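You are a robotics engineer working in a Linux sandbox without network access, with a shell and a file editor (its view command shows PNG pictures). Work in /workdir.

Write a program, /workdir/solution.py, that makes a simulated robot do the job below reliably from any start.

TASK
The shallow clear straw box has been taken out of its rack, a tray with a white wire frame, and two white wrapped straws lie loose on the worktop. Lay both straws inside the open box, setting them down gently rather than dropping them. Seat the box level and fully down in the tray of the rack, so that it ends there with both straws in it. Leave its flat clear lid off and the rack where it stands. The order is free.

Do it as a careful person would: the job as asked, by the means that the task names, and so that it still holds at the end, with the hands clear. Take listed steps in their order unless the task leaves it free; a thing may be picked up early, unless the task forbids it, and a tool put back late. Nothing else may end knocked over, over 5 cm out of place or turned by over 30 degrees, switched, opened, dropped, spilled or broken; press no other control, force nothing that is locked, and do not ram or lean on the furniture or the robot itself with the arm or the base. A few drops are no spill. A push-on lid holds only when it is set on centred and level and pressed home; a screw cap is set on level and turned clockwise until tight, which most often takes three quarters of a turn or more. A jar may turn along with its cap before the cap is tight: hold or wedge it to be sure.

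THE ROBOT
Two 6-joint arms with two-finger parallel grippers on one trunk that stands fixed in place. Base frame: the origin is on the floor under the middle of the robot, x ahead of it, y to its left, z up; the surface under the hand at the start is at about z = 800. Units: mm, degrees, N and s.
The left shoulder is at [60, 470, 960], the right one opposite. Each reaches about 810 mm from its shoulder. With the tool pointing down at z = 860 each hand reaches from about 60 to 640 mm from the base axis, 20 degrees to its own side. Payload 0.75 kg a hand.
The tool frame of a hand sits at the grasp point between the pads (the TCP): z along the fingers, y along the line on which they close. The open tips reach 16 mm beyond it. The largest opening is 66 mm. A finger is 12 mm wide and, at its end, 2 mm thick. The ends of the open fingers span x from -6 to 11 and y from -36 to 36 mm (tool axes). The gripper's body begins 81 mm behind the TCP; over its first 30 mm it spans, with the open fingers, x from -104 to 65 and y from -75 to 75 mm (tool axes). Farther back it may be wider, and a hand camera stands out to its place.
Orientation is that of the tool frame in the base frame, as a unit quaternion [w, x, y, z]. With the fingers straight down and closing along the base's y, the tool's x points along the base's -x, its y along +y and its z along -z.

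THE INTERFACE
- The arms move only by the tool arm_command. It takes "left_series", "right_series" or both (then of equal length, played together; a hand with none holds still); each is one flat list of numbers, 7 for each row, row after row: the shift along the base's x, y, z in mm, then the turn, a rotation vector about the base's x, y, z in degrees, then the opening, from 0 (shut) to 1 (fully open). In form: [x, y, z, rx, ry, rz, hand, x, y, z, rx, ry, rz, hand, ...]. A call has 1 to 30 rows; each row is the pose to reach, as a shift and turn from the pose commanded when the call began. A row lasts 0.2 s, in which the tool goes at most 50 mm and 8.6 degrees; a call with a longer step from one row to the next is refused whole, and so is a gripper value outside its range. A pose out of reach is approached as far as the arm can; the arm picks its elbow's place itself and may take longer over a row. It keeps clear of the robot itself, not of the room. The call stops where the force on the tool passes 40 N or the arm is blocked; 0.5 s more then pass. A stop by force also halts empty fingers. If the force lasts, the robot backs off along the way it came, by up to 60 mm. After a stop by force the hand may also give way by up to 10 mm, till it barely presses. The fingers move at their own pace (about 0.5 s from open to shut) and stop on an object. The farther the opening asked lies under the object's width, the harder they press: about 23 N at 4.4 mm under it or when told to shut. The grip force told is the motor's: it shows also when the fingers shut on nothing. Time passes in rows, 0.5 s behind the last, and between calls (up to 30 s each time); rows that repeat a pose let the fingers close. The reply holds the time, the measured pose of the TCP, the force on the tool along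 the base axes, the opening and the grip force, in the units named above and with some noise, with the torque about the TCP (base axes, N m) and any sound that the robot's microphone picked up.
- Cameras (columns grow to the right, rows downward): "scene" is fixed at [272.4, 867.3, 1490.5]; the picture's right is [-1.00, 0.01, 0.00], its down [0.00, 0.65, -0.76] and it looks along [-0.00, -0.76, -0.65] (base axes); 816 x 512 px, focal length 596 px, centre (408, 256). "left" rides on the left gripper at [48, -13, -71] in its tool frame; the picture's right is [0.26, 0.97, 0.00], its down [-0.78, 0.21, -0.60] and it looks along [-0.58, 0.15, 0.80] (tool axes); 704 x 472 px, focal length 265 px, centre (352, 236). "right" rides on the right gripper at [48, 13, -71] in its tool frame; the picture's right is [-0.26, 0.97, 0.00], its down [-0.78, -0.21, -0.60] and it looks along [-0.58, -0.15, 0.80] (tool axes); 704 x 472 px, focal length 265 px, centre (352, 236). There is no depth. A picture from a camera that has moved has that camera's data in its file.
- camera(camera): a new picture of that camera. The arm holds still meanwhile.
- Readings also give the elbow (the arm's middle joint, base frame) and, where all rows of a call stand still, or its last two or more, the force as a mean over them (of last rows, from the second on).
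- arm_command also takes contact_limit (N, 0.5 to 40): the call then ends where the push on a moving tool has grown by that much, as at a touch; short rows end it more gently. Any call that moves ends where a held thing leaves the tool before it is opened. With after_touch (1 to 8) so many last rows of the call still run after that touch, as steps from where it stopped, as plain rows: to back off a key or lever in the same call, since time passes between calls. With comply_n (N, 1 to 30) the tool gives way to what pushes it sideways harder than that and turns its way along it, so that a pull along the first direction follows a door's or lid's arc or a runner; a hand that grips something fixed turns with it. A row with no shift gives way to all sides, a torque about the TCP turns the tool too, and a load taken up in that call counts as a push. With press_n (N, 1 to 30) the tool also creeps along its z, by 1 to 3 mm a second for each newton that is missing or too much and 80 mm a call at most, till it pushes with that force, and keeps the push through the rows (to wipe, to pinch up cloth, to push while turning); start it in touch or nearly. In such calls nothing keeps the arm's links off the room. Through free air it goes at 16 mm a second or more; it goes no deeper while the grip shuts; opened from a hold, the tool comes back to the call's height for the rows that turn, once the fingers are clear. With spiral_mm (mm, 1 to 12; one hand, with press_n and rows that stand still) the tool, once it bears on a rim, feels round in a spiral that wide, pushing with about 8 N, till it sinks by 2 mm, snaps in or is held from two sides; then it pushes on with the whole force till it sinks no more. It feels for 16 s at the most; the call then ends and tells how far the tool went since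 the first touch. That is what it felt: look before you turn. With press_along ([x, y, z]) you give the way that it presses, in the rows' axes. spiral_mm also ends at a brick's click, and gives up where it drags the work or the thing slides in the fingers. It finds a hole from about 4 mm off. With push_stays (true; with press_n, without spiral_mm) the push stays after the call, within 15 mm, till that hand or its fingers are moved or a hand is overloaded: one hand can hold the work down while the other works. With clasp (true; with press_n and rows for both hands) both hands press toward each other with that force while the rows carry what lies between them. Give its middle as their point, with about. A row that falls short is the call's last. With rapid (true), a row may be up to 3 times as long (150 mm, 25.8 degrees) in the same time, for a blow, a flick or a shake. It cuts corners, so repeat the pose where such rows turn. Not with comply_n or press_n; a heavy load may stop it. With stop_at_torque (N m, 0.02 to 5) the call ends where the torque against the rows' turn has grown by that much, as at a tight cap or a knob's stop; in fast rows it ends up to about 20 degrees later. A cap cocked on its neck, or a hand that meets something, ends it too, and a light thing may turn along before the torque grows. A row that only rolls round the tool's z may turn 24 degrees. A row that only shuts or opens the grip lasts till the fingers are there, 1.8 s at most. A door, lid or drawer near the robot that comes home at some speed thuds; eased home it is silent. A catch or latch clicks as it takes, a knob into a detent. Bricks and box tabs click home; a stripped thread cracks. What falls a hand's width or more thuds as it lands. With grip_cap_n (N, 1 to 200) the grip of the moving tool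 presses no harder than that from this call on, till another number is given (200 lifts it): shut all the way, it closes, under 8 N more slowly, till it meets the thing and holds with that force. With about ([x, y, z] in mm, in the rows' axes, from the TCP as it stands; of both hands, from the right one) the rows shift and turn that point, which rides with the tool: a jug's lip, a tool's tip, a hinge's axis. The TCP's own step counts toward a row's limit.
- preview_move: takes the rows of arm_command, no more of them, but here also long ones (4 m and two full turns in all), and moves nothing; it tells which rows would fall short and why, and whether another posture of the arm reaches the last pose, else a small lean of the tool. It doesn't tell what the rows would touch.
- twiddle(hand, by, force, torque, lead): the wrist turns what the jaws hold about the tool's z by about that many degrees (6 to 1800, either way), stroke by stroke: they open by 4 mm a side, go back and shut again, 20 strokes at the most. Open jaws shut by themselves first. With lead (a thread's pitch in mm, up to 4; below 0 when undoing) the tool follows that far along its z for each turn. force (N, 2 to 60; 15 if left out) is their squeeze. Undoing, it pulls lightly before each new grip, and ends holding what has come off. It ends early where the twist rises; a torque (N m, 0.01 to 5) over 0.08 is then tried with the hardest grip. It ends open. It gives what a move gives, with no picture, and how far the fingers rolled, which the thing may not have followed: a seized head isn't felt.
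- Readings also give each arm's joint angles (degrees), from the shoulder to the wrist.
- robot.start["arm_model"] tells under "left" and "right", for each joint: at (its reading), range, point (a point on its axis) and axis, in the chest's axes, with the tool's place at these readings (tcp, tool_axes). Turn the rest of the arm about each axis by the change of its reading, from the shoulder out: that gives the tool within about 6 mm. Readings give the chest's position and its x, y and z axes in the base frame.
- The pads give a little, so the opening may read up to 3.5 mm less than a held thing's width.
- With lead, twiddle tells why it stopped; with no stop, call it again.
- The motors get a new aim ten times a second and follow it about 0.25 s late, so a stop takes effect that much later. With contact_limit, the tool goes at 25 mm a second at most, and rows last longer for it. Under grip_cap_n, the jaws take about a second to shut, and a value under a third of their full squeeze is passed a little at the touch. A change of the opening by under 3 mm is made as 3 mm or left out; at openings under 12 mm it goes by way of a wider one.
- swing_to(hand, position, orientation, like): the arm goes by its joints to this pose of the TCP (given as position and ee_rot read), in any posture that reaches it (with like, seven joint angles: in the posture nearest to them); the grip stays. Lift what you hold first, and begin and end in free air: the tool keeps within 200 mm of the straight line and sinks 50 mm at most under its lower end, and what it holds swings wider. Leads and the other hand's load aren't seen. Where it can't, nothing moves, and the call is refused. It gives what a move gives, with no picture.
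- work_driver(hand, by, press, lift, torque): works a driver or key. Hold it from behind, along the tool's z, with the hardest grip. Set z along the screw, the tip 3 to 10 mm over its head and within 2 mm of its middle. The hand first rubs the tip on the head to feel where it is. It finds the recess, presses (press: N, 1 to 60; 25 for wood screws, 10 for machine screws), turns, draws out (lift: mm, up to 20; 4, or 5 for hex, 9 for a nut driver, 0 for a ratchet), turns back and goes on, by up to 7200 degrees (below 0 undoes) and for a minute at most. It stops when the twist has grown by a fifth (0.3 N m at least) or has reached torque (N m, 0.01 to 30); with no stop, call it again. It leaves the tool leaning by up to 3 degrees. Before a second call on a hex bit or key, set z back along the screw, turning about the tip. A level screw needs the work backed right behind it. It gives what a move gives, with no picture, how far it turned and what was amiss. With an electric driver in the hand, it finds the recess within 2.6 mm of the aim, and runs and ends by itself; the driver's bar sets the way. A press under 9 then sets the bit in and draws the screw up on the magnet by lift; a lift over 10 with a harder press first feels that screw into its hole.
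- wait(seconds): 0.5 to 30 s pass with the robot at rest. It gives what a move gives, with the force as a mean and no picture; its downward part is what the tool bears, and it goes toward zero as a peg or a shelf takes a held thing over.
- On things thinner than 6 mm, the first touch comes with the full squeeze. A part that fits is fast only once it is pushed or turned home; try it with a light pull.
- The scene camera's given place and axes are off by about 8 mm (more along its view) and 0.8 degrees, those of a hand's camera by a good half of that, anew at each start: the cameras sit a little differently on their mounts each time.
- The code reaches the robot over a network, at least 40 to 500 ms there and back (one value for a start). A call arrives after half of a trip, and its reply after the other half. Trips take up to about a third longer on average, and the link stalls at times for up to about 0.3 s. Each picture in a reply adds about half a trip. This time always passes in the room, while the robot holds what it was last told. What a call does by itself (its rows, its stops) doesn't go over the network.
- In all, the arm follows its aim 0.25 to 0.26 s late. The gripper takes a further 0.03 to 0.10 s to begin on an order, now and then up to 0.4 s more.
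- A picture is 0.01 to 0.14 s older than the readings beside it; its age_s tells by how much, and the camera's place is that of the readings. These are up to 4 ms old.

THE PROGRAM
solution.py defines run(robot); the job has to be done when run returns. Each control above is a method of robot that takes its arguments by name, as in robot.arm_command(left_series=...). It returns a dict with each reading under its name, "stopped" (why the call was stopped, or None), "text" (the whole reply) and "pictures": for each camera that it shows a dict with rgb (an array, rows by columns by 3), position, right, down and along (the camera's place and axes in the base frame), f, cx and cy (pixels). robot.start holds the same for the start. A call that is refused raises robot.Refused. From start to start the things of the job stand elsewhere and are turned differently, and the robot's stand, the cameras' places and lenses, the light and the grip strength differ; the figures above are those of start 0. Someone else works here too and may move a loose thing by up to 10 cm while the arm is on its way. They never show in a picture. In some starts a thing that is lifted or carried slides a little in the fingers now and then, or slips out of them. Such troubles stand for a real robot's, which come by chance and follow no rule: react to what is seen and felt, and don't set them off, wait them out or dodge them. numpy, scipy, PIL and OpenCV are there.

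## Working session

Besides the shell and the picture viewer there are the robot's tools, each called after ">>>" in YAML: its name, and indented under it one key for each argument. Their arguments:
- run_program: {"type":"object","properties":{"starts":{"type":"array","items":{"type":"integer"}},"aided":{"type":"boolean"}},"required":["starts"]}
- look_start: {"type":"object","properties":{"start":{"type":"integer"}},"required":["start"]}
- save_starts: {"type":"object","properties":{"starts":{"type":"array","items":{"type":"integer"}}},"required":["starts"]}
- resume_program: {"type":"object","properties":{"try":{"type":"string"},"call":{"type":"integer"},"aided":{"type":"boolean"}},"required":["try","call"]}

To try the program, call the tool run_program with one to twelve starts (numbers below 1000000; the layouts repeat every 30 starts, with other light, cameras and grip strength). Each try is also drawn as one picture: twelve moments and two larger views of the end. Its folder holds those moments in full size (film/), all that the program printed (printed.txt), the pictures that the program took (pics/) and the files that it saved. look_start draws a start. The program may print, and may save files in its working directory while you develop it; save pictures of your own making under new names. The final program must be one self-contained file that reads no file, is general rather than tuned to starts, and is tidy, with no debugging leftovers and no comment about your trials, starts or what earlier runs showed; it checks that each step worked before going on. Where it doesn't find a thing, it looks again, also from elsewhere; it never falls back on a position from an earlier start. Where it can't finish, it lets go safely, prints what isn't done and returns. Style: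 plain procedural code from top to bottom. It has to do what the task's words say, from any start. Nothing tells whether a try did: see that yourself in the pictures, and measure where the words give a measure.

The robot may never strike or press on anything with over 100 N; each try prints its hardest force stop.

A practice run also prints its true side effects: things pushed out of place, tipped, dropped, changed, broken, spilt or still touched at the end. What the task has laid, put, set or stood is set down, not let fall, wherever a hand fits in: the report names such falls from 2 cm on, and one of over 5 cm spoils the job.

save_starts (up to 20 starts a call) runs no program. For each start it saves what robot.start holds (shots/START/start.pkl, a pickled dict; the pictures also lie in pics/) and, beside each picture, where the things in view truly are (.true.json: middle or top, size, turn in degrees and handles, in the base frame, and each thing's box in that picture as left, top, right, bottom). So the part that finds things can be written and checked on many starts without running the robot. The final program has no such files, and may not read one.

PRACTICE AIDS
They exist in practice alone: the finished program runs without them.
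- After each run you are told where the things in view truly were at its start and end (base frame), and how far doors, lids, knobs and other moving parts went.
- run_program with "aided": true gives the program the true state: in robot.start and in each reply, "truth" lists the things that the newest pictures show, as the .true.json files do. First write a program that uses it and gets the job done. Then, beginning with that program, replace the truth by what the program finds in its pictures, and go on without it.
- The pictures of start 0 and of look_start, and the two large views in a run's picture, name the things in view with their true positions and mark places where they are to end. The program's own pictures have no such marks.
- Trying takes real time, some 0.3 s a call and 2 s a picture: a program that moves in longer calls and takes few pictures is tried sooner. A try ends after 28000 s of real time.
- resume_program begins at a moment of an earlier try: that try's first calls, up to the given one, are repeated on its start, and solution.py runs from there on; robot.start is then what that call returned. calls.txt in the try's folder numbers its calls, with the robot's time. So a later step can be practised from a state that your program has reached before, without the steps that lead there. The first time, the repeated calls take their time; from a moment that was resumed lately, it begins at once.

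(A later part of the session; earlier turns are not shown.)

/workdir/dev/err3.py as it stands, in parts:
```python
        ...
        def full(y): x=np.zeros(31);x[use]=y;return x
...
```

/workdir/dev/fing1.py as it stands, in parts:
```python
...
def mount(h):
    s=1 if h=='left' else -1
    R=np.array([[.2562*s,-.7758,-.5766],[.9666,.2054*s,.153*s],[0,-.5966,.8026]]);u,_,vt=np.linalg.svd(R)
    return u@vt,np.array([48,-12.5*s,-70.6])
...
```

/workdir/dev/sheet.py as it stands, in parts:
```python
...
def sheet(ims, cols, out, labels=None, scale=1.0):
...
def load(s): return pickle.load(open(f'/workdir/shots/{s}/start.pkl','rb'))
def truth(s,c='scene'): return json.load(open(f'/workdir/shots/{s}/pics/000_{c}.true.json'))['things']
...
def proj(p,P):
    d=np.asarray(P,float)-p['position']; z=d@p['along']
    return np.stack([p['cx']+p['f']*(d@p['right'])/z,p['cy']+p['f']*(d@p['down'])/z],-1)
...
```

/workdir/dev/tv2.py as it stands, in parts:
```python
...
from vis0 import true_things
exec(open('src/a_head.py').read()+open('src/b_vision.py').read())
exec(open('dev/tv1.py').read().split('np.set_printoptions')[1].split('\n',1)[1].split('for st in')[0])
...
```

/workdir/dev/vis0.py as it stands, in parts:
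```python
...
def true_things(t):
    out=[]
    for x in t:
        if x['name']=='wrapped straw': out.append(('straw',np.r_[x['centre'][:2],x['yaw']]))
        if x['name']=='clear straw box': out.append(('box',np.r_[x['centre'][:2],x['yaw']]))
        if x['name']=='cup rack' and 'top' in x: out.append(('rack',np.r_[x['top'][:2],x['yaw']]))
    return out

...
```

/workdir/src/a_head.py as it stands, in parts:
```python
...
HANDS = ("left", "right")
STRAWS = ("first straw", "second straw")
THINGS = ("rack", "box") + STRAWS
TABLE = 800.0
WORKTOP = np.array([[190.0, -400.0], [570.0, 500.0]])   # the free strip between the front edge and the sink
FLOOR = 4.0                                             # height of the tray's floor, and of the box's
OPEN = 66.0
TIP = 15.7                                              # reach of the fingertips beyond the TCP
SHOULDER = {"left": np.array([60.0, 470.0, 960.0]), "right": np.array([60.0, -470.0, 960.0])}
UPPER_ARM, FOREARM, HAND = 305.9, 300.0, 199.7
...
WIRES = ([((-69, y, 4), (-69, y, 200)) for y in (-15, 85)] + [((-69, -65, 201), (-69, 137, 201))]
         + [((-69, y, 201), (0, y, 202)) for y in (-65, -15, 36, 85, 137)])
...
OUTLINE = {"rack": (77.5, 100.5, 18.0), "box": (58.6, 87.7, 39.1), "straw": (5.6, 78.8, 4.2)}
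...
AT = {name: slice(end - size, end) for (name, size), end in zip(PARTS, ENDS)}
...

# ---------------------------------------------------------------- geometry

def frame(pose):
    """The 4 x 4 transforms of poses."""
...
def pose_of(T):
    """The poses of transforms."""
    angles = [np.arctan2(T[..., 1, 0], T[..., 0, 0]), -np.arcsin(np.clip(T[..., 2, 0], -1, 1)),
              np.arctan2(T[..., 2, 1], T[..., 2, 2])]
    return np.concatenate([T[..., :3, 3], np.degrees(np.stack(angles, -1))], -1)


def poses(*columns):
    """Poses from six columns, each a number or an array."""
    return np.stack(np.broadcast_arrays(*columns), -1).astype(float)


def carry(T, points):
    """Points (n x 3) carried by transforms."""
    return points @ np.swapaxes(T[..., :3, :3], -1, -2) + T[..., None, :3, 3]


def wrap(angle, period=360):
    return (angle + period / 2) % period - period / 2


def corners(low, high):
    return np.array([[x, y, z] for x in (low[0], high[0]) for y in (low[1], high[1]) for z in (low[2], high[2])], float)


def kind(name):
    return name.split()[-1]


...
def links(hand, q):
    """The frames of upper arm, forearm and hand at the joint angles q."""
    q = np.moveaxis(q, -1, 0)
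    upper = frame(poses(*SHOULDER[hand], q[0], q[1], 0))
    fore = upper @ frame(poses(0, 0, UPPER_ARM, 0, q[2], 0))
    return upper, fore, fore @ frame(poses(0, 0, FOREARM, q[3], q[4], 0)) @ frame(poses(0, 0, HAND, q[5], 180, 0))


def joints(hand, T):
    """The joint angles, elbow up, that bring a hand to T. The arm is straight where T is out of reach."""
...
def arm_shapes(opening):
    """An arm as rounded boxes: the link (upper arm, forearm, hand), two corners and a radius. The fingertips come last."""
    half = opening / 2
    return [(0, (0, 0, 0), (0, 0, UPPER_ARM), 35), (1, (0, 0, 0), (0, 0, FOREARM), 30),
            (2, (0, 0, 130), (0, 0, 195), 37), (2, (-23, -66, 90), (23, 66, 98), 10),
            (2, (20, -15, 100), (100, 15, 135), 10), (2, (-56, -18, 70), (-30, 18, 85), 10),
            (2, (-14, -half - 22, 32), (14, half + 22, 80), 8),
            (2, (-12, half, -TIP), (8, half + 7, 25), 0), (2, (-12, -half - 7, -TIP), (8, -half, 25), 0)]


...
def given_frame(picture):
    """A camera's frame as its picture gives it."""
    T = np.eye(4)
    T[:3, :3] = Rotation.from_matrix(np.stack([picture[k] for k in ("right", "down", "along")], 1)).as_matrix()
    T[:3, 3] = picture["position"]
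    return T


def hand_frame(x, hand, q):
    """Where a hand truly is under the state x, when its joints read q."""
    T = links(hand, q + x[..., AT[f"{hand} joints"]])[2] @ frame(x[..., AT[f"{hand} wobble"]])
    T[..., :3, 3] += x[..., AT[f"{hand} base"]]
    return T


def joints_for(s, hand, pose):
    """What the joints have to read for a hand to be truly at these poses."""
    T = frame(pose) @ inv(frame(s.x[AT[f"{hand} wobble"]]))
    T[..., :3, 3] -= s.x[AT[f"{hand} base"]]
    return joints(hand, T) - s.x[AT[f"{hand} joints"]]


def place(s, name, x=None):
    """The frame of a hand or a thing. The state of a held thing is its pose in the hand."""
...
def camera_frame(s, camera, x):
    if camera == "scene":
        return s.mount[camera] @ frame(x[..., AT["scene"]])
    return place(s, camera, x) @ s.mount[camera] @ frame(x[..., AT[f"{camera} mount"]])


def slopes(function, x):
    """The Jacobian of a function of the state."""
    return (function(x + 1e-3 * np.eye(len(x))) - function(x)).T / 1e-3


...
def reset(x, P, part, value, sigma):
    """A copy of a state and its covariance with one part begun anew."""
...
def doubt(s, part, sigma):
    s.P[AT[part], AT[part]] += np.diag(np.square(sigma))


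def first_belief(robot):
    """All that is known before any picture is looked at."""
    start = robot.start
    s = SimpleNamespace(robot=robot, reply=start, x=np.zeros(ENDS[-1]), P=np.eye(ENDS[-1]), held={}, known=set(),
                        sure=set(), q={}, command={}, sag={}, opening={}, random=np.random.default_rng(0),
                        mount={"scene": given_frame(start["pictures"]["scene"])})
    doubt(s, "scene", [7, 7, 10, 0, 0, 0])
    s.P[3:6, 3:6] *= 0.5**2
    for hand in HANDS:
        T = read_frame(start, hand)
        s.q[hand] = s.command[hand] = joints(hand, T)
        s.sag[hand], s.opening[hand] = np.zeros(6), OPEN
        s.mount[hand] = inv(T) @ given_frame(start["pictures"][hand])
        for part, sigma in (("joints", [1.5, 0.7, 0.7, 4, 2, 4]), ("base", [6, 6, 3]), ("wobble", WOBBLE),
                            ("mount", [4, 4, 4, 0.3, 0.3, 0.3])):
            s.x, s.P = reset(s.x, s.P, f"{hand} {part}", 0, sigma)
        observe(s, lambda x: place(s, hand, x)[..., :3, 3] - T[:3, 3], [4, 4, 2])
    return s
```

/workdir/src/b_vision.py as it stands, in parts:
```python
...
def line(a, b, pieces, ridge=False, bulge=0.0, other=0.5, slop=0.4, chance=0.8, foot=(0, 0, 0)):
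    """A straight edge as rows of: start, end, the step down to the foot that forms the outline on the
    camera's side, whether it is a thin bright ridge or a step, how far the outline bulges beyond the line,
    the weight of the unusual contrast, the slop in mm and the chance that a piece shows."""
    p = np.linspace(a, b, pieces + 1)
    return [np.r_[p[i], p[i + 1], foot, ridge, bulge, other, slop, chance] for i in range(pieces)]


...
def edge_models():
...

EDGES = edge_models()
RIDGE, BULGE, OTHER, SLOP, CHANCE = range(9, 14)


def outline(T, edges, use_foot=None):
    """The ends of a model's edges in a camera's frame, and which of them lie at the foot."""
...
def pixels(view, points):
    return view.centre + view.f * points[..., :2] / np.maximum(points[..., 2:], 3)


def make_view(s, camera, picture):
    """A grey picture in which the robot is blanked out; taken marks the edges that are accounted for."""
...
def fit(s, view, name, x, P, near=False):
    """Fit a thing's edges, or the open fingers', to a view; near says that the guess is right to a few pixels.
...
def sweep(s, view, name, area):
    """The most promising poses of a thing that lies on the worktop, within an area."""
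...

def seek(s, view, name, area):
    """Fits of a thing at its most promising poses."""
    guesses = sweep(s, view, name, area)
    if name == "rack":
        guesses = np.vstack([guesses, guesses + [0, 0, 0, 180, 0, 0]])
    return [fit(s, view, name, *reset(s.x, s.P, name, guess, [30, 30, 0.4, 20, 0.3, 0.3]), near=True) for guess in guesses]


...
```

View /workdir/dev/v.png

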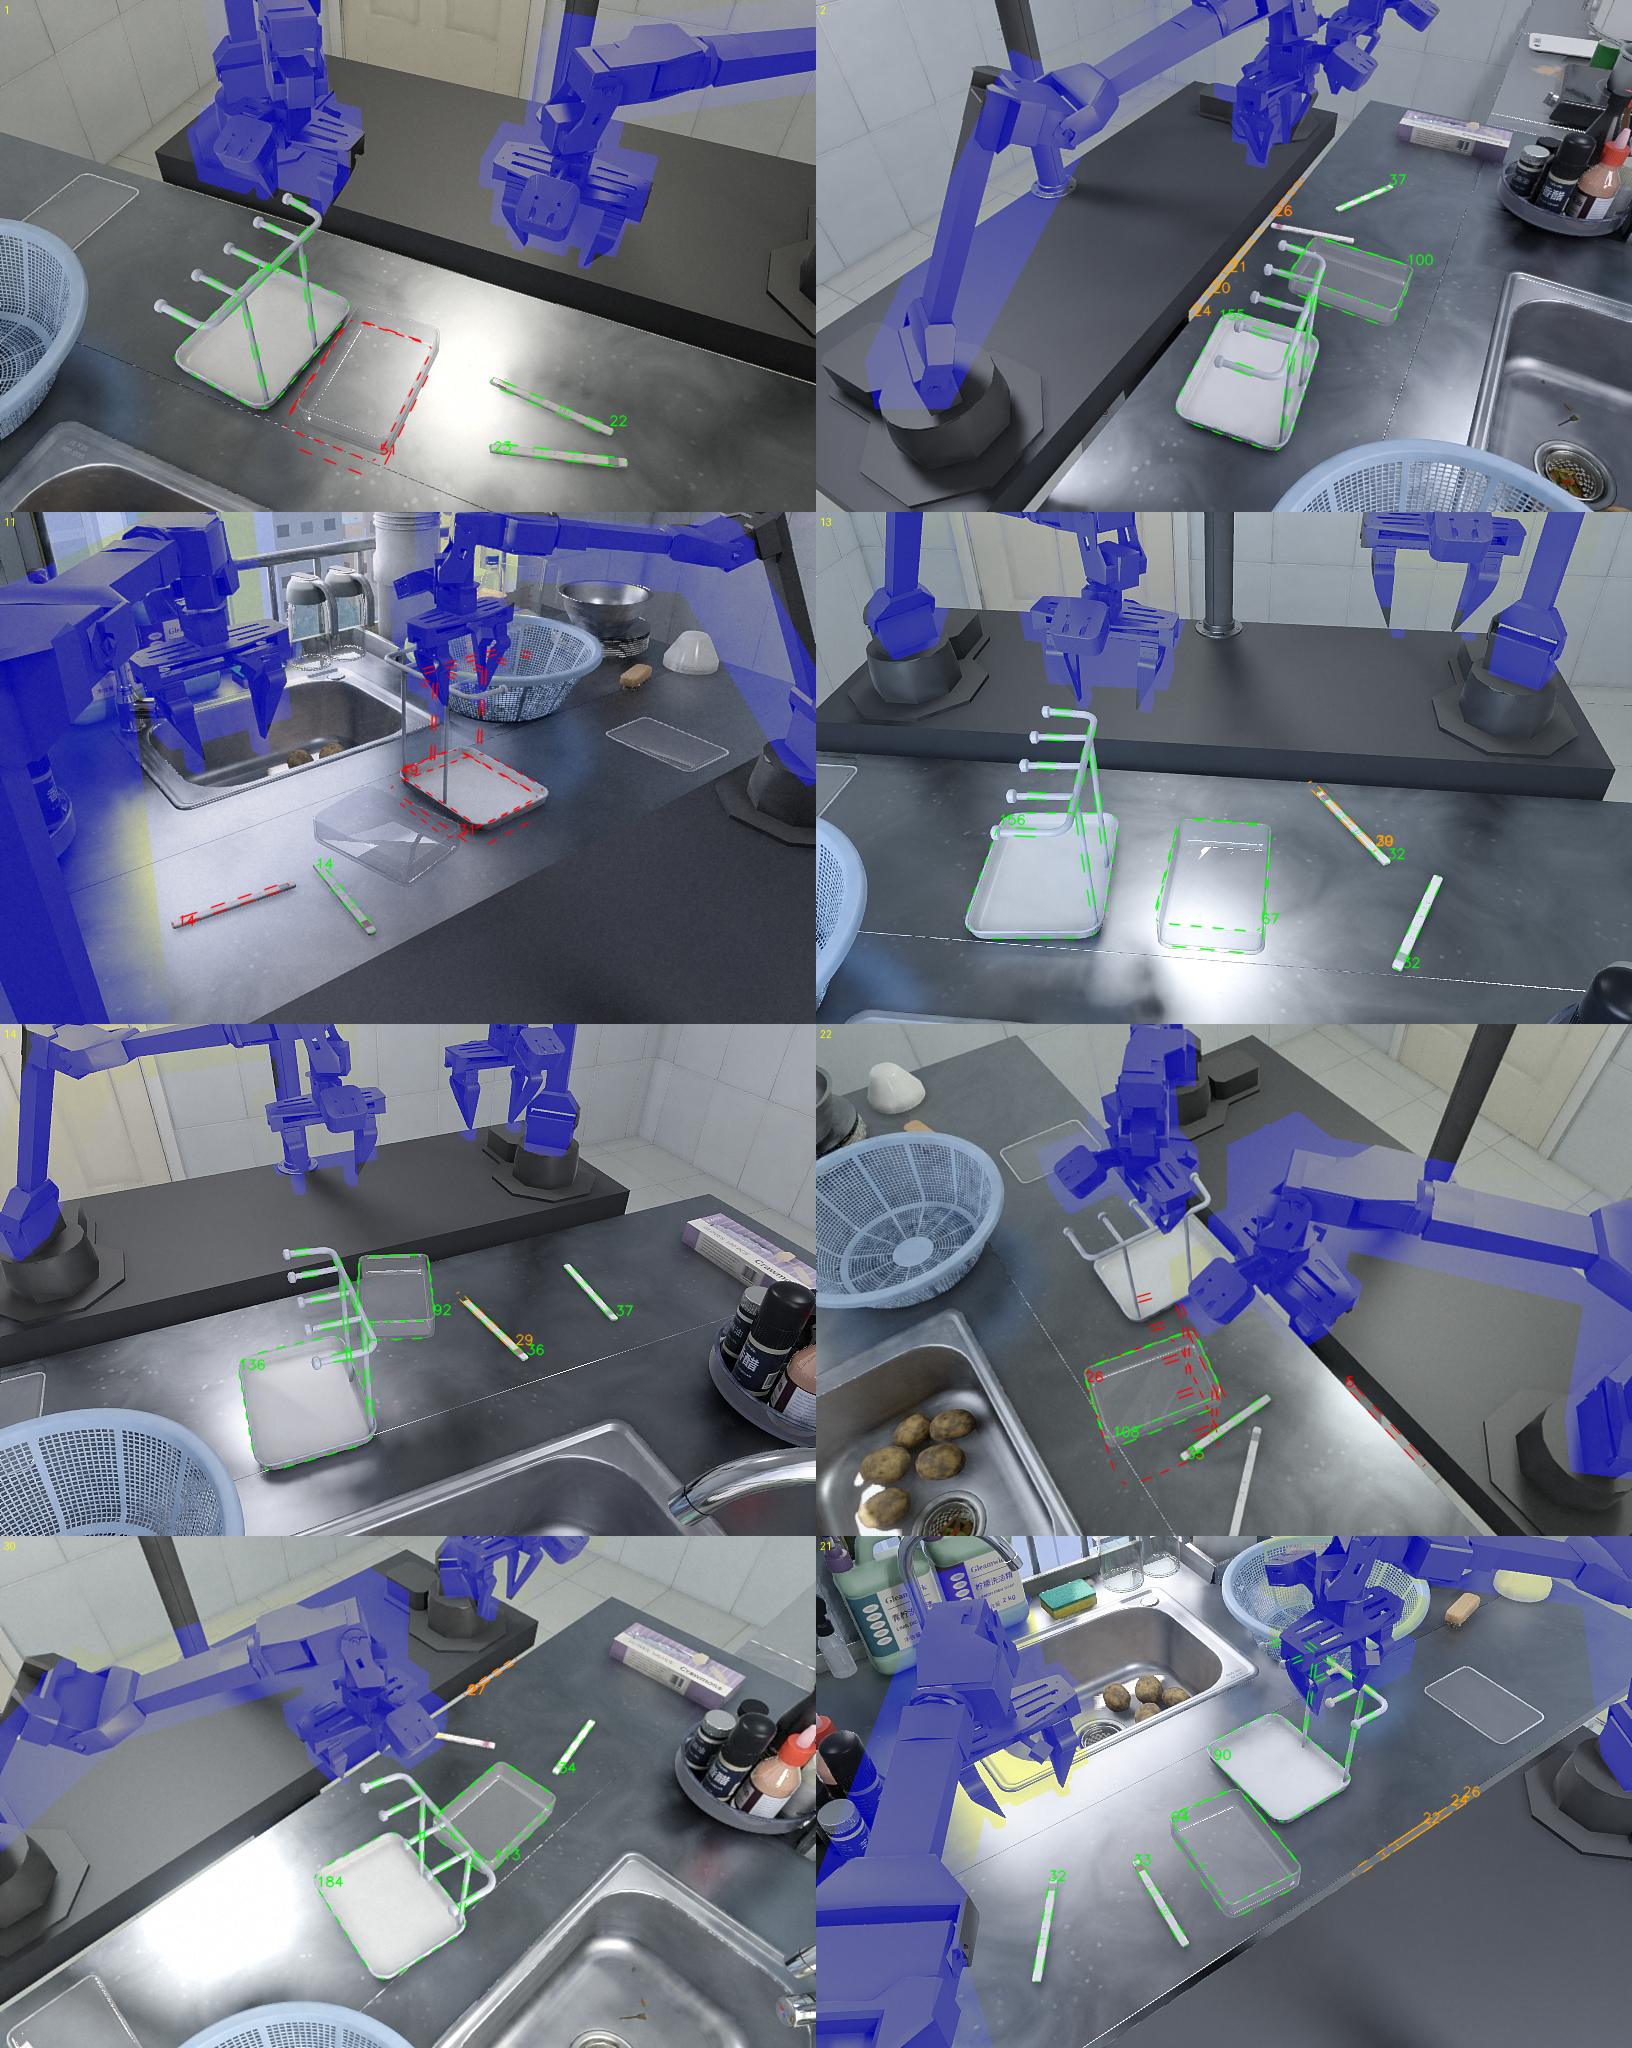

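```bash
cd /workdir; python - <<'E'
import re
a=open('src/a_head.py').read()
a=a.replace('''            (2, (-14, -half - 22, 32), (14, half + 22, 80), 8),
''','''            (2, (-16, half + 8, 32), (18, half + 24, 80), 6), (2, (-16, -half - 24, 32), (18, -half - 8, 80), 6),
''')
a=a.replace('''WORKTOP = np.array([[190.0, -400.0], [570.0, 500.0]])   # the free strip between the front edge and the sink
FLOOR = 4.0                                             # height of the tray's floor, and of the box's
''','''WORKTOP = np.array([[210.0, -400.0], [570.0, 500.0]])   # the free strip between the front edge and the sink
TRAY_FLOOR, BOX_FLOOR = 4.0, 3.0
''')
a=a.replace('''known=set(),
                        sure=set(), q={}''','''known=set(),
                        handled=set(), q={}''')
a=a.replace('''def first_belief''','''def hold(s, name, holder):
    """From now on the thing rides with this hand or with the box; with None it lies by itself."""
    def relative(x):
        return (inv(place(s, holder, x)) if holder else np.eye(4)) @ place(s, name, x)

    pose = pose_of(relative(s.x))
    change = np.eye(len(s.x))
    change[AT[name]] = slopes(lambda x: wrap(pose_of(relative(x)) - pose), s.x)
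    s.x[AT[name]], s.P = pose, change @ s.P @ change.T + 1e-6 * np.eye(len(s.x))
    s.held.pop(name, None)
    if holder:
        s.held[name] = holder


def within(s, name, outer):
    """A thing's pose in the frame of another."""
    return pose_of(inv(place(s, outer)) @ place(s, name))


def first_belief''')
a=a.replace('''# ---------------------------------------------------------------- geometry''','''class Setback(Exception):
    """A step did not work out."""


# ---------------------------------------------------------------- geometry''')
open('src/a_head.py','w').write(a)
b=open('src/b_vision.py').read()
b=b[:b.index('def seek(')]+'''def support(s, name, spot):
    """The height of what a thing lies on at a spot: the worktop, the tray's floor or the box's."""
    height = TABLE
    for under, floor in (("rack", TRAY_FLOOR), ("box", BOX_FLOOR)):
        if under in s.known and THINGS.index(under) < THINGS.index(name):
            if np.all(np.abs(inv(place(s, under)) @ [*spot[:2], TABLE, 1])[:2] < OUTLINE[under][:2]):
                height += floor
    return height


def fit_all(s, views, name, first):
    """Carry a fit on through further views, adding up the scores."""
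    for view in views:
        more = fit(s, view, name, first.x, first.P)
        good = more if more.score > 0 else first
        first = SimpleNamespace(score=first.score + more.score, share=max(first.share, more.share), x=good.x, P=good.P)
    return first


def seek(s, views, name):
    """Fits of a thing at its most promising poses: around its last place if that is known, else anywhere.
    A thing that has been handled may also lean on a rim."""
    area = WORKTOP
    if name in s.known:
        area = np.clip(place(s, name)[:2, 3] + [[-130], [130]], *WORKTOP)
    to_holder = inv(place(s, s.held[name])) if name in s.held else np.eye(4)
    lies = [(0, [30, 30, 0.5, 20, 0.4, 0.4])]
    if name in s.handled:
        lies.append((10, [30, 30, 8, 20, 5, 5]) if name == "box" else (20, [30, 30, 15, 20, 1, 10]))
    fits = []
    for view in views:
        tried = []
        for guess in sweep(s, view, name, area):
            for turn in (0, 180) if name == "rack" else (0,):
                for rise, sigma in lies:
                    pose = frame([*guess[:2], support(s, name, guess) + rise, guess[3] + turn, 0, 0])
                    tried.append(fit(s, view, name, *reset(s.x, s.P, name, pose_of(to_holder @ pose), sigma), near=True))
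        others = [other for other in views if other is not view]
        fits += [fit_all(s, others, name, f) for f in sorted(tried, key=lambda f: -f.score)[:3] if f.score > 5]
    return fits


def mark_taken(s, view, name):
    ends = outline(inv(camera_frame(s, view.camera, s.x)) @ place(s, name), EDGES[kind(name)])[0]
    for a, b in pixels(view, ends[ends[..., 2].min(1) > 15]):
        cv2.line(view.taken, np.round(a).astype(int), np.round(b).astype(int), 1, 3)


def look(s, cameras, hunt=()):
    """Take pictures and bring the belief up to date. The things in hunt are sought afresh, as are those
    that are in view but don't fit. Gives the names of the things that were seen."""
    views = []
    for camera in cameras:
        picture = s.robot.camera(camera=camera)["pictures"][camera]
        if camera in HANDS:
            s.q[camera] = joints(camera, given_frame(picture) @ inv(s.mount[camera]))
            if s.reply[f"{camera}_opening"] > OPEN - 1:
                fingers = fit(s, make_view(s, camera, picture), camera, s.x, s.P)
                if fingers.score > 25:
                    s.x, s.P = fingers.x, fingers.P
        views.append(make_view(s, camera, picture))
    seen = set()
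    for name in THINGS:
        fits = []
        if name in s.known:
            doubt(s, name, [0.3, 0.3, 0, 0.15, 0, 0])
            fits.append(fit_all(s, views, name, SimpleNamespace(score=0.0, share=0.0, x=s.x, P=s.P)))
        amiss = fits and fits[0].share > 0.6 and fits[0].score < CONVINCING[kind(name)]
        if (name in hunt or amiss) and s.held.get(name) not in HANDS:
            fits += [f for f in seek(s, views, name) if f.score > CONVINCING[kind(name)]]
        best = max(fits, key=lambda f: f.score, default=None)
        if best and best.score > CONVINCING[kind(name)] / 2:
            s.x, s.P = best.x, best.P
            s.known.add(name)
            seen.add(name)
            for view in views:
                mark_taken(s, view, name)
    return seen


'''
b=b.replace('''EDGES = edge_models()
''','''EDGES = edge_models()
CONVINCING = {"rack": 90, "box": 60, "straw": 22}       # log odds that a fit needs when nothing else speaks for it
''')
open('src/b_vision.py','w').write(b)
E
cat > src/c_plan.py <<'E'
# ---------------------------------------------------------------- room to move

def beads(a, b, spacing):
    return np.linspace(a, b, int(norm(np.subtract(b, a)) / spacing) + 2)


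def rim_beads(hx, hy, z):
    ends = np.array([(hx, hy - 12, z), (hx - 12, hy, z), (12 - hx, hy, z), (-hx, hy - 12, z)])
    ends = np.vstack([ends, ends * [-1, -1, 1]])
    return np.vstack([beads(a, b, 12)[:-1] for a, b in zip(ends, np.roll(ends, -1, 0))])


def obstacles(s, hand, load):
    """What a hand has to miss, as rows of: a ball's middle, its radius and the gap that counts as ample."""
    other = HANDS[1 - HANDS.index(hand)]
    frames = links(other, joints(other, place(s, other)))
    groups = [(carry(frames[link], corners(low, high) if link == 2 else beads(low, high, 50)), radius + 5, 35)
              for link, low, high, radius in arm_shapes(OPEN)]
    balls = {"rack": [(np.vstack([beads(a, b, 14) for a, b in WIRES]), 5, 22), (rim_beads(77, 100, 17), 3, 8)],
             "box": [(rim_beads(58.6, 87.7, 38), 2, 8)], "straw": [(beads((0, -75, 3), (0, 75, 3), 12), -6, 20)]}
    for name in s.known:
        if name != load and (load is None or s.held.get(name) != load) and s.held.get(name) != hand:
            groups += [(carry(place(s, name), points), radius, ample) for points, radius, ample in balls[kind(name)]]
    return np.vstack([np.c_[np.unique(points, axis=0), [(radius, ample)] * len(np.unique(points, axis=0))]
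                      for points, radius, ample in groups]).astype(np.float32)


def room(s, hand, way, opening, load=None, grip=None):
    """How freely a hand stands at each pose, from 1 (ample room) through 0 (touching, or at a joint's limit)
    to less. It may carry a load, whose frame in the hand is grip."""
    T = frame(way)
    q = joints_for(s, hand, way)
    wrist = T[:, :3, 3] + HAND * T[:, :3, 2] - SHOULDER[hand] - s.x[AT[f"{hand} base"]]
    free = np.min([np.ones(len(q)), (600 - norm(wrist, axis=1)) / 20, (norm(wrist[:, :2], axis=1) - 90) / 40,
                   (78 - q[:, 1]) / 5, (155 - q[:, 2]) / 10, (110 - np.abs(q[:, 3])) / 20, (q[:, 4] - 15) / 15,
                   (122 - q[:, 4]) / 6, (170 - np.abs(q[:, 5])) / 10], 0)
    k = np.flatnonzero(free > -1)
    frames = list(links(hand, joints(hand, T[k])))
    shapes = arm_shapes(opening)
    if load:
        frames.append((T @ grip)[k])
        shapes.append((3, (-50, -79, 10), (50, 79, 30), 10) if load == "box" else (3, (-3, -76, 3), (3, 76, 3), 3))
    balls = obstacles(s, hand, load)
    local = [np.moveaxis(carry(inv(F).astype(np.float32), balls[:, :3]), -1, 0).copy() for F in frames]
    for link, low, high, radius in shapes:
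        out = [np.abs(p - np.float32((a + b) / 2)) - np.float32((b - a) / 2) for p, a, b in zip(local[link], low, high)]
        gap = np.sqrt(sum(np.maximum(d, 0)**2 for d in out)) + np.minimum(np.maximum(np.maximum(*out[:2]), out[2]), 0)
        free[k] = np.minimum(free[k], np.min((gap - (radius + balls[:, 3])) / balls[:, 4], 1))
        if link >= 2:
            x, y, z = np.moveaxis(carry(frames[link], corners(low, high)), -1, 0)
            clear = [np.maximum(610 - x, z - 1060), np.max([490 - x, y + 340, z - 920], 0)]   # bottles; draining rack
            if link == 2 and radius:
                clear.append(z - TABLE + 5)
            if "rack" not in s.known:
                clear.append(z - 1000)
            free[k] = np.minimum(free[k], (np.min(clear, (0, 2)) - radius) / 20)
    return free


def unwound(hand, pose):
    """Poses with the yaw counted as the wrist has to turn."""
    q, pose = joints(hand, frame(pose)), np.array(pose, float)
    pose[..., 3] += 360 * np.round((q[..., 0] - q[..., 5] - pose[..., 3]) / 360)
    return pose


def hand_pose(s, hand):
    return unwound(hand, pose_of(place(s, hand)))


def distance(a, b):
    return norm((np.asarray(a) - b) * [1, 1, 1, 1.5, 2, 2], axis=-1)


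def route(s, hand, start, goal, opening, load=None, grip=None):
    """A way through three via points that keeps clear, and the least room along it. A load stays level, low
    and over the worktop."""
    start, goal = unwound(hand, [start, goal])
    best = np.linspace(start, goal, 5)
    steps = np.linspace(0, 1, 13)[1:, None]
    spread = np.array([70, 70, 15, 25, 0, 0] if load else [70, 70, 70, 25, 8, 0])
    for scale, count in ((0, 1), (1.4, 200), (1, 120), (0.7, 80), (0.5, 60), (0.3, 60), (0.2, 60), (0.1, 60)):
        ways = np.repeat(best[None], count, 0)
        nudge = s.random.normal(size=(count - 1, 3, 6)) * 0.7 + s.random.normal(size=(count - 1, 1, 6))
        ways[1:, 1:4] += scale * spread * nudge * s.random.random((count - 1, 1, 1))
        ways[:, :, 2] = np.maximum(ways[:, :, 2], min(start[2], goal[2]))
        points = (ways[:, :-1, None] + steps * np.diff(ways, axis=1)[:, :, None]).reshape(-1, 6)
        free = room(s, hand, points, opening, load, grip).reshape(count, -1)
        toll = 1 + 30 * (1 - free)**2 + 100 * (free < 0.2)
        if load:
            middle = (frame(points) @ grip)[:, :3, 3].reshape(count, -1, 3)
            toll += (middle[..., 2] - TABLE) / 25 + np.maximum(250 - middle[..., 0], 0) / 15
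        k = np.argmin(np.sum(toll * np.repeat(distance(ways[:, 1:], ways[:, :-1]), len(steps), 1), 1))
        best, least = ways[k], free[k].min()
        if scale == 0 and least >= min(free[k, 0], free[k, -1]) - 0.05:
            break
    return best[1:], least


def viewpoint(s, hand, target, range_, near):
    """A free pose, not far from near, in which the hand's camera has an open view of a point."""
    count = 1500
    way = poses(0, 0, 0, s.random.uniform(-180, 180, count), s.random.uniform(-45, 10, count), 0)
    way[::3, 3:] = near[3:]
    ranges = range_ * s.random.uniform(1, 1.7, count)
    eye = s.mount[hand][:3, 3]
    aims = eye + ranges[:, None] * poses(0, 0, 0, 0.33, s.random.uniform(-0.25, 0.25, count), -0.93)[:, 3:]
    way[:, :3] = target - (frame(way)[:, :3, :3] @ aims[..., None])[..., 0]
    way = unwound(hand, way)
    rays = carry(frame(way), eye[None])[:, 0] - target
    rays /= norm(rays, axis=1)[:, None]
    arm = obstacles(s, hand, None)
    arm = arm[(arm[:, 4] > 30) & (arm[:, 2] > target[2] + 70), :3] - target
    miss = np.sqrt(np.maximum(np.sum(arm**2, 1) - np.maximum(rays @ arm.T, 0)**2, 0)).min(1)
    cost = (10 * (1 - room(s, hand, way, OPEN)) + np.maximum(80 - miss, 0) / 25 + 2 * ranges / range_
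            + 3 * (1 - rays[:, 2]) + distance(way, near) / 250)
    return way[cost.argmin()]


# ---------------------------------------------------------------- where to take hold and where to set down

HANDLING = {"straw": SimpleNamespace(gape=30, release=22, force=7, widths=(5, 14), lift=54, hover=45, range=210),
            "box": SimpleNamespace(gape=28, release=16, force=200, widths=(0.3, 8), lift=30, hover=38, range=270)}


def holds(name):
    """The ways to take hold of a thing: its frames in the hand, and how awkward each is."""
    tilts = (0, -15, 15, -30, 30)
    if name == "box":
        pads = [[58.7, y, 29, yaw, tilt, 0, abs(y) / 40] for y in (0, -25, 25, -50, 50) for yaw in (90, -90) for tilt in tilts]
        pads += [[x, 87.7, 29, yaw, tilt, 0, 0.6 + abs(x) / 40] for x in (0, -25, 25) for yaw in (0, 180) for tilt in tilts]
        pads = np.vstack([pads, np.array(pads) * [-1, -1, 1, 1, 1, 1, 1] + [0, 0, 0, 180, 0, 0, 0]])
        to_hand = frame([3, 0, 6, 0, 0, 0])
    else:
        pads = np.array([[0, y, abs(tilt) / 12, yaw, tilt, 0, abs(y) / 25] for y in (0, -15, 15, -30, 30)
                         for yaw in (90, -90) for tilt in tilts])
        to_hand = frame([3, 0, TIP, 0, 0, 0])
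    return inv(frame(pads[:, :6]) @ to_hand), pads[:, 6] + np.abs(pads[:, 4]) / 50


def goals(s, name):
    """The frames at which a thing may be set down, and how awkward each is."""
    if name == "box":
        return place(s, "rack") @ frame([[2.5, 0, TRAY_FLOOR, turn, 0, 0] for turn in (0, 180)]), np.zeros(2)
    spots = np.array([[x, 0, BOX_FLOOR, skew + turn, 0, 0] for x in (0, -8, 8, -14, 14) for skew in (-20, 20) for turn in (0, 180)])
    return place(s, "box") @ frame(spots), np.abs(np.abs(spots[:, 0]) - 12) / 40


def strain(s, hand, name, frames, grips):
    """The cost of having a thing at each of these frames (rows) in each of these grips (columns), there and
    lifted, and the hand's poses for that."""
    how = HANDLING[kind(name)]
    way = unwound(hand, pose_of(frames[:, None] @ inv(grips)))
    grips = np.broadcast_to(grips, way.shape[:2] + (4, 4)).reshape(-1, 4, 4)
    free = np.min([room(s, hand, way.reshape(-1, 6) + [0, 0, rise, 0, 0, 0], how.gape, name, grips)
                   for rise in (0, how.lift)], 0).reshape(way.shape[:2])
    return np.where(free > 0.2, 6 * (1 - free), np.inf), way


def plans(s, name, hands, frames, costs):
    """The ways to bring a thing to one of these frames, best first: cost, hand, grip and the frame's index."""
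    grips, awkward = holds(name)
    found = []
    for hand in hands:
        cost, way = strain(s, hand, name, np.concatenate([place(s, name)[None], frames]), grips)
        total = cost[0] + cost[1:] + awkward + costs[:, None] + distance(way[1:], way[0]) / 300
        total += distance(way[0], hand_pose(s, hand)) / 600
        found += [(total[k, g], hand, grips[g], k) for k, g in zip(*np.nonzero(np.isfinite(total)))]
    return sorted(found, key=lambda plan: plan[0])


def lifted(s, hand, name, T, grip):
    """The hand's pose when it holds a thing at carrying height over the frame T."""
    T = T.copy()
    T[2, 3] = max(TABLE + HANDLING[kind(name)].lift, T[2, 3] + 15)
    return unwound(hand, pose_of(T @ inv(grip)))


def choose(s, name, hands, frames, costs):
    """The best plan whose way is clear as well, or None."""
    checked = []
    for cost, hand, grip, k in plans(s, name, hands, frames, costs)[:6]:
        if checked and min(plan[0] for plan in checked) <= cost:
            break
        ends = [lifted(s, hand, name, T, grip) for T in (place(s, name), frames[k])]
        least = route(s, hand, *ends, 0, name, grip)[1]
        if least > 0.2:
            checked.append((cost + 6 * max(0.8 - least, 0), hand, grip, k))
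    return min(checked, key=lambda plan: plan[0], default=None)


def stopovers(s):
    """Free spots on the worktop from which the box goes easily into the rack, and the cost of that."""
    spots = s.random.uniform([290, -250, TABLE, -90, 0, 0], [460, 300, TABLE, 90, 0, 0], (150, 6))
    rim = carry(inv(place(s, "rack")) @ frame(spots), rim_beads(60, 89, 0))
    frames = frame(spots[np.max(np.abs(rim[..., :2]) - [77, 100], 2).min(1) > 25])
    grips, awkward = holds("box")
    costs = np.full(len(frames), np.inf)
    for hand in HANDS:
        seating = strain(s, hand, "box", goals(s, "box")[0], grips)[0].min(0) + awkward
        good = np.argsort(seating)[:20]
        costs = np.minimum(costs, np.min(strain(s, hand, "box", frames, grips[good])[0] + seating[good], 1))
    good = np.argsort(costs)[:30]
    return frames[good], costs[good]


E
cat > dev/tp1.py <<'E'
import sys,time; sys.path.insert(0,'dev')
from sheet import load,truth,sheet
from vis0 import true_things
exec(''.join(open('src/'+f+'.py').read() for f in ('a_head','b_vision','c_plan')))
np.set_printoptions(suppress=True,linewidth=220,precision=0)
PARK={'left':[230,400,1080,-50,-15,0],'right':[200,-400,1090,55,-15,0]}
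def setup(st):
    d=load(st);T=true_things(truth(st));s=first_belief(SimpleNamespace(start=d));n=iter(STRAWS)
    for k,q in T:
        k=next(n) if k=='straw' else k
        s.x[AT[k]]=[q[0],q[1],800,q[2],0,0];s.known.add(k)
    for h in HANDS: s.q[h]=joints(h,frame(PARK[h]))
    return s
if __name__=='__main__':
  for st in map(int,sys.argv[1:]):
    s=setup(st);o=[];t=time.time()
    for n in STRAWS+('box',):
        G,c=goals(s,n);p=choose(s,n,HANDS,G,c)
        if p is None:
            o.append(n[:3]+' NONE')
        else:
            cost,h,g,k=p
            ends=[lifted(s,h,n,T,g) for T in (place(s,n),G[k])]
            way,least=route(s,h,*ends,0,n,g)
            o.append('%s %s %.1f room %.1f %s'%(n[:3],h[0],cost,least,pose_of(inv(g))[[0,1,3,4]]))
            if n=='box': o.append('z %d xmin %d turn %d'%((frame(way)@g)[:,2,3].max()-800,(frame(way)@g)[:,0,3].min(),ends[1][3]-ends[0][3]))
            else: s.x[AT[n]]=pose_of(G[k]);hold(s,n,'box')
        if n=='box' and (p is None or p[0]>4):
            G,c=stopovers(s);p=choose(s,n,HANDS,G,c);o.append('stage '+('NONE' if p is None else '%s %.1f %s'%(p[1],p[0],pose_of(G[p[3]])[[0,1,3]])))
    print(st,' | '.join(o),'%.1fs'%(time.time()-t),flush=True)
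E
export OMP_NUM_THREADS=1 OPENBLAS_NUM_THREADS=1; python dev/tp1.py $(seq 0 14) > dev/o1.txt 2>&1 & python dev/tp1.py $(seq 15 29) > dev/o2.txt 2>&1; wait; cat dev/o1.txt dev/o2.txt
```

```text
0 fir l 1.3 room 1.0 [ 0.  3. 90. -0.] | sec l 5.4 room 1.0 [ 0.  3. 90. -0.] | box NONE | stage left 6.8 [329. 132. -55.] 1.4s
1 fir l 3.7 room 1.0 [  0. -25. -90.  30.] | sec l 6.7 room 1.0 [ -0.   5. -90. -30.] | box r 10.7 room 0.3 [ 59. -25. -90. -30.] | z 50 xmin 275 turn 173 | stage right 5.9 [367. -17.  74.] 9.2s
2 fir l 1.3 room 1.0 [  0.  -3. -90.  -0.] | sec l 5.6 room 1.0 [  0.  -3. -90.  -0.] | box r 9.0 room 0.3 [59.  3. 90. -0.] | z 32 xmin 280 turn -82 | stage left 5.2 [337.  25. -90.] 6.5s
3 fir l 1.2 room 1.0 [  0.  -3. -90.  -0.] | sec l 5.5 room 0.9 [ 0.  3. 90. -0.] | box NONE | stage left 5.2 [323.  81. -88.] 1.5s
4 fir l 1.5 room 1.0 [ -0.  -1.  90. -15.] | sec l 5.7 room 1.0 [ -0.   1. -90. -15.] | box r 10.6 room 0.3 [-59.  28.  90.  -0.] | z 31 xmin 170 turn 1 | stage left 5.1 [419.  22.  75.] 6.3s
5 fir l 1.6 room 1.0 [  0.  -3. -90.  -0.] | sec l 5.4 room 1.0 [  0.  -3. -90.  -0.] | box r 8.8 room 0.3 [-59.  -3. -90.  -0.] | z 30 xmin 285 turn 84 | stage right 5.5 [ 398. -102.  -87.] 0.8s
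6 fir l 1.4 room 1.0 [  0.  -3. -90.  -0.] | sec l 5.7 room 1.0 [  0.  -3. -90.  -0.] | box r 9.1 room 0.3 [-59.  -3. -90.  -0.] | z 31 xmin 300 turn 190 | stage left 5.1 [327.  68.  43.] 3.7s
7 fir l 3.6 room 1.0 [  0.  -3. -90.  -0.] | sec l 5.5 room 1.0 [ 0.  3. 90. -0.] | box l 9.7 room 0.3 [-59. -47.  90.  -0.] | z 30 xmin 360 turn 0 | stage left 5.9 [362.  72.  78.] 0.7s
8 fir l 1.7 room 1.0 [ -0.  -1.  90. -15.] | sec l 4.2 room 1.0 [  0.  -3. -90.  -0.] | box r 10.3 room 0.3 [-29. -88. 180.  15.] | z 30 xmin 422 turn -107 | stage left 5.8 [300.  79.  31.] 1.3s
9 fir l 1.4 room 1.0 [ 0.  3. 90. -0.] | sec l 5.3 room 1.0 [ 0.  3. 90. -0.] | box NONE | stage left 5.8 [362.  72.  78.] 0.6s
10 fir l 3.0 room 1.0 [  0. -27.  90.  -0.] | sec l 4.2 room 0.8 [  0.  -3. -90.  -0.] | box r 10.5 room 0.3 [-59.  54.  90.  15.] | z 34 xmin 259 turn -4 | stage left 5.2 [327.  36.  52.] 6.1s
11 fir l 1.1 room 1.0 [  0.  -3. -90.  -0.] | sec l 5.5 room 1.0 [ 0.  3. 90. -0.] | box r 11.3 room 0.3 [ 59.  49. -90. -15.] | z 30 xmin 266 turn 167 | stage left 5.2 [327.  36.  52.] 6.1s
12 fir l 1.4 room 1.0 [ 0.  3. 90. -0.] | sec l 5.3 room 1.0 [ 0.  3. 90. -0.] | box r 9.1 room 0.3 [59.  3. 90. -0.] | z 34 xmin 259 turn 180 | stage left 5.6 [338.  90. -84.] 3.6s
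13 fir l 1.4 room 1.0 [ 0.  3. 90. -0.] | sec l 5.5 room 1.0 [ 0.  3. 90. -0.] | box r 11.0 room 0.3 [  4. -88.  -0.  15.] | z 31 xmin 244 turn 6 | stage left 5.6 [291.  78. -49.] 4.6s
14 fir l 1.4 room 1.0 [  0.  -3. -90.  -0.] | sec l 5.7 room 1.0 [ 0.  3. 90. -0.] | box r 8.9 room 0.3 [-59.   3.  90.  -0.] | z 30 xmin 317 turn 16 | stage left 5.1 [312.  91.  73.] 6.2s
15 fir l 2.0 room 1.0 [ -0.  -1.  90. -15.] | sec l 5.9 room 1.0 [ -0.  -1.  90. -15.] | box r 8.7 room 0.3 [-59.   3.  90.  -0.] | z 30 xmin 302 turn 12 | stage right 5.1 [304. -92. -71.] 2.4s
16 fir l 1.5 room 1.0 [  0.  -3. -90.  -0.] | sec l 5.3 room 1.0 [ 0.  3. 90. -0.] | box r 9.0 room 0.3 [-59.   3.  90.  -0.] | z 30 xmin 320 turn -161 | stage left 5.0 [369.  25.  87.] 5.0s
17 fir l 1.4 room 1.0 [  0.  -3. -90.  -0.] | sec l 5.5 room 0.8 [ 0.  3. 90. -0.] | box l 9.9 room 0.3 [ 59. -25. -90. -30.] | z 30 xmin 377 turn -5 | stage left 5.2 [362.  72.  78.] 0.6s
18 fir l 1.2 room 1.0 [ 0.  3. 90. -0.] | sec l 5.7 room 1.0 [  0.  -3. -90.  -0.] | box r 9.9 room 0.3 [-59.  47. -90.  -0.] | z 32 xmin 248 turn -73 | stage left 5.2 [312.  91.  73.] 6.6s
19 fir l 1.5 room 1.0 [  0.  -3. -90.  -0.] | sec l 5.7 room 1.0 [ 0.  3. 90. -0.] | box r 8.8 room 0.3 [-59.   3.  90.  -0.] | z 31 xmin 288 turn -113 | stage left 5.2 [327.  36.  52.] 6.8s
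20 fir l 1.2 room 1.0 [  0.  -3. -90.  -0.] | sec l 5.3 room 1.0 [ 0.  3. 90. -0.] | box r 8.9 room 0.3 [59.  3. 90. -0.] | z 30 xmin 302 turn 103 | stage left 5.2 [363.  42. -62.] 5.8s
21 fir l 1.2 room 1.0 [ 0.  3. 90. -0.] | sec l 5.5 room 1.0 [ 0.  3. 90. -0.] | box r 9.0 room 0.3 [-59.   3.  90.  -0.] | z 30 xmin 413 turn -174 | stage left 5.1 [304.  53.  51.] 5.7s
22 fir l 4.0 room 1.0 [  0. -25. -90.  30.] | sec l 5.4 room 1.0 [ 0. 33. 90. -0.] | box r 12.5 room 0.3 [-59.  49. -90. -15.] | z 62 xmin 155 turn 10 | stage left 5.3 [327.  68.  43.] 4.2s
23 fir l 4.6 room 1.0 [  0. -25. -90.  30.] | sec l 4.9 room 0.8 [  0.  12. -90.  -0.] | box r 10.7 room 0.3 [ 59. -29. -90.  15.] | z 32 xmin 339 turn -189 | stage left 5.7 [291.  78. -49.] 4.3s
24 fir l 1.4 room 1.0 [ 0.  3. 90. -0.] | sec l 5.8 room 1.0 [  0.  -3. -90.  -0.] | box r 8.7 room 0.3 [59.  3. 90. -0.] | z 30 xmin 290 turn -78 | stage right 5.1 [337.  25. -90.] 6.7s
25 fir l 1.2 room 1.0 [ 0.  3. 90. -0.] | sec l 5.6 room 1.0 [  0.  -3. -90.  -0.] | box l 9.3 room 0.3 [-59. -28. -90.  -0.] | z 30 xmin 337 turn -5 | stage left 5.7 [456.  74. -56.] 0.7s
26 fir l 1.3 room 1.0 [  0.  -3. -90.  -0.] | sec l 5.1 room 1.0 [  0.  -3. -90.  -0.] | box r 9.0 room 0.3 [-59.   3.  90.  -0.] | z 30 xmin 271 turn -119 | stage left 5.1 [312.  91.  73.] 6.7s
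27 fir l 1.6 room 1.0 [  0.  -3. -90.  -0.] | sec l 5.7 room 1.0 [ 0.  3. 90. -0.] | box r 9.0 room 0.3 [-59.  -3. -90.  -0.] | z 30 xmin 276 turn 185 | stage left 5.1 [304.  53.  51.] 5.8s
28 fir l 1.4 room 1.0 [ 0.  3. 90. -0.] | sec l 5.3 room 1.0 [ 0.  3. 90. -0.] | box l 10.3 room 0.3 [-59. -25. -90. -30.] | z 30 xmin 292 turn -97 | stage left 6.4 [346. 169.  78.] 6.4s
29 fir l 1.4 room 1.0 [ 0.  3. 90. -0.] | sec l 5.3 room 1.0 [ 0.  3. 90. -0.] | box l 9.8 room 0.3 [ 59. -25. -90. -30.] | z 30 xmin 420 turn 11 | stage left 6.4 [393. 151.  78.] 0.6s
```

```bash
cd /workdir; cat > dev/tp2.py <<'E'
import sys; sys.path.insert(0,'dev')
from sheet import *
import cv2
ims=[]
for st in (0,2,13,1):
    p=load(st)['pictures']['scene'];im=(255*(p['rgb']/255.)**.6).astype(np.uint8)
    for (x,z),col in (((190,800),(0,255,0)),((150,833),(255,0,0)),((150,800),(255,160,0)),((120,833),(0,255,255))):
        for y in range(-600,600,100):
            a,b=proj(p,[[x,y,z],[x,y+40,z]]);cv2.line(im,(a*16).astype(int),(b*16).astype(int),col,1,cv2.LINE_AA,4)
    ims.append(im)
sheet(ims,2,'dev/v.png')
E
python dev/tp2.py
```

```text
(no output)
```

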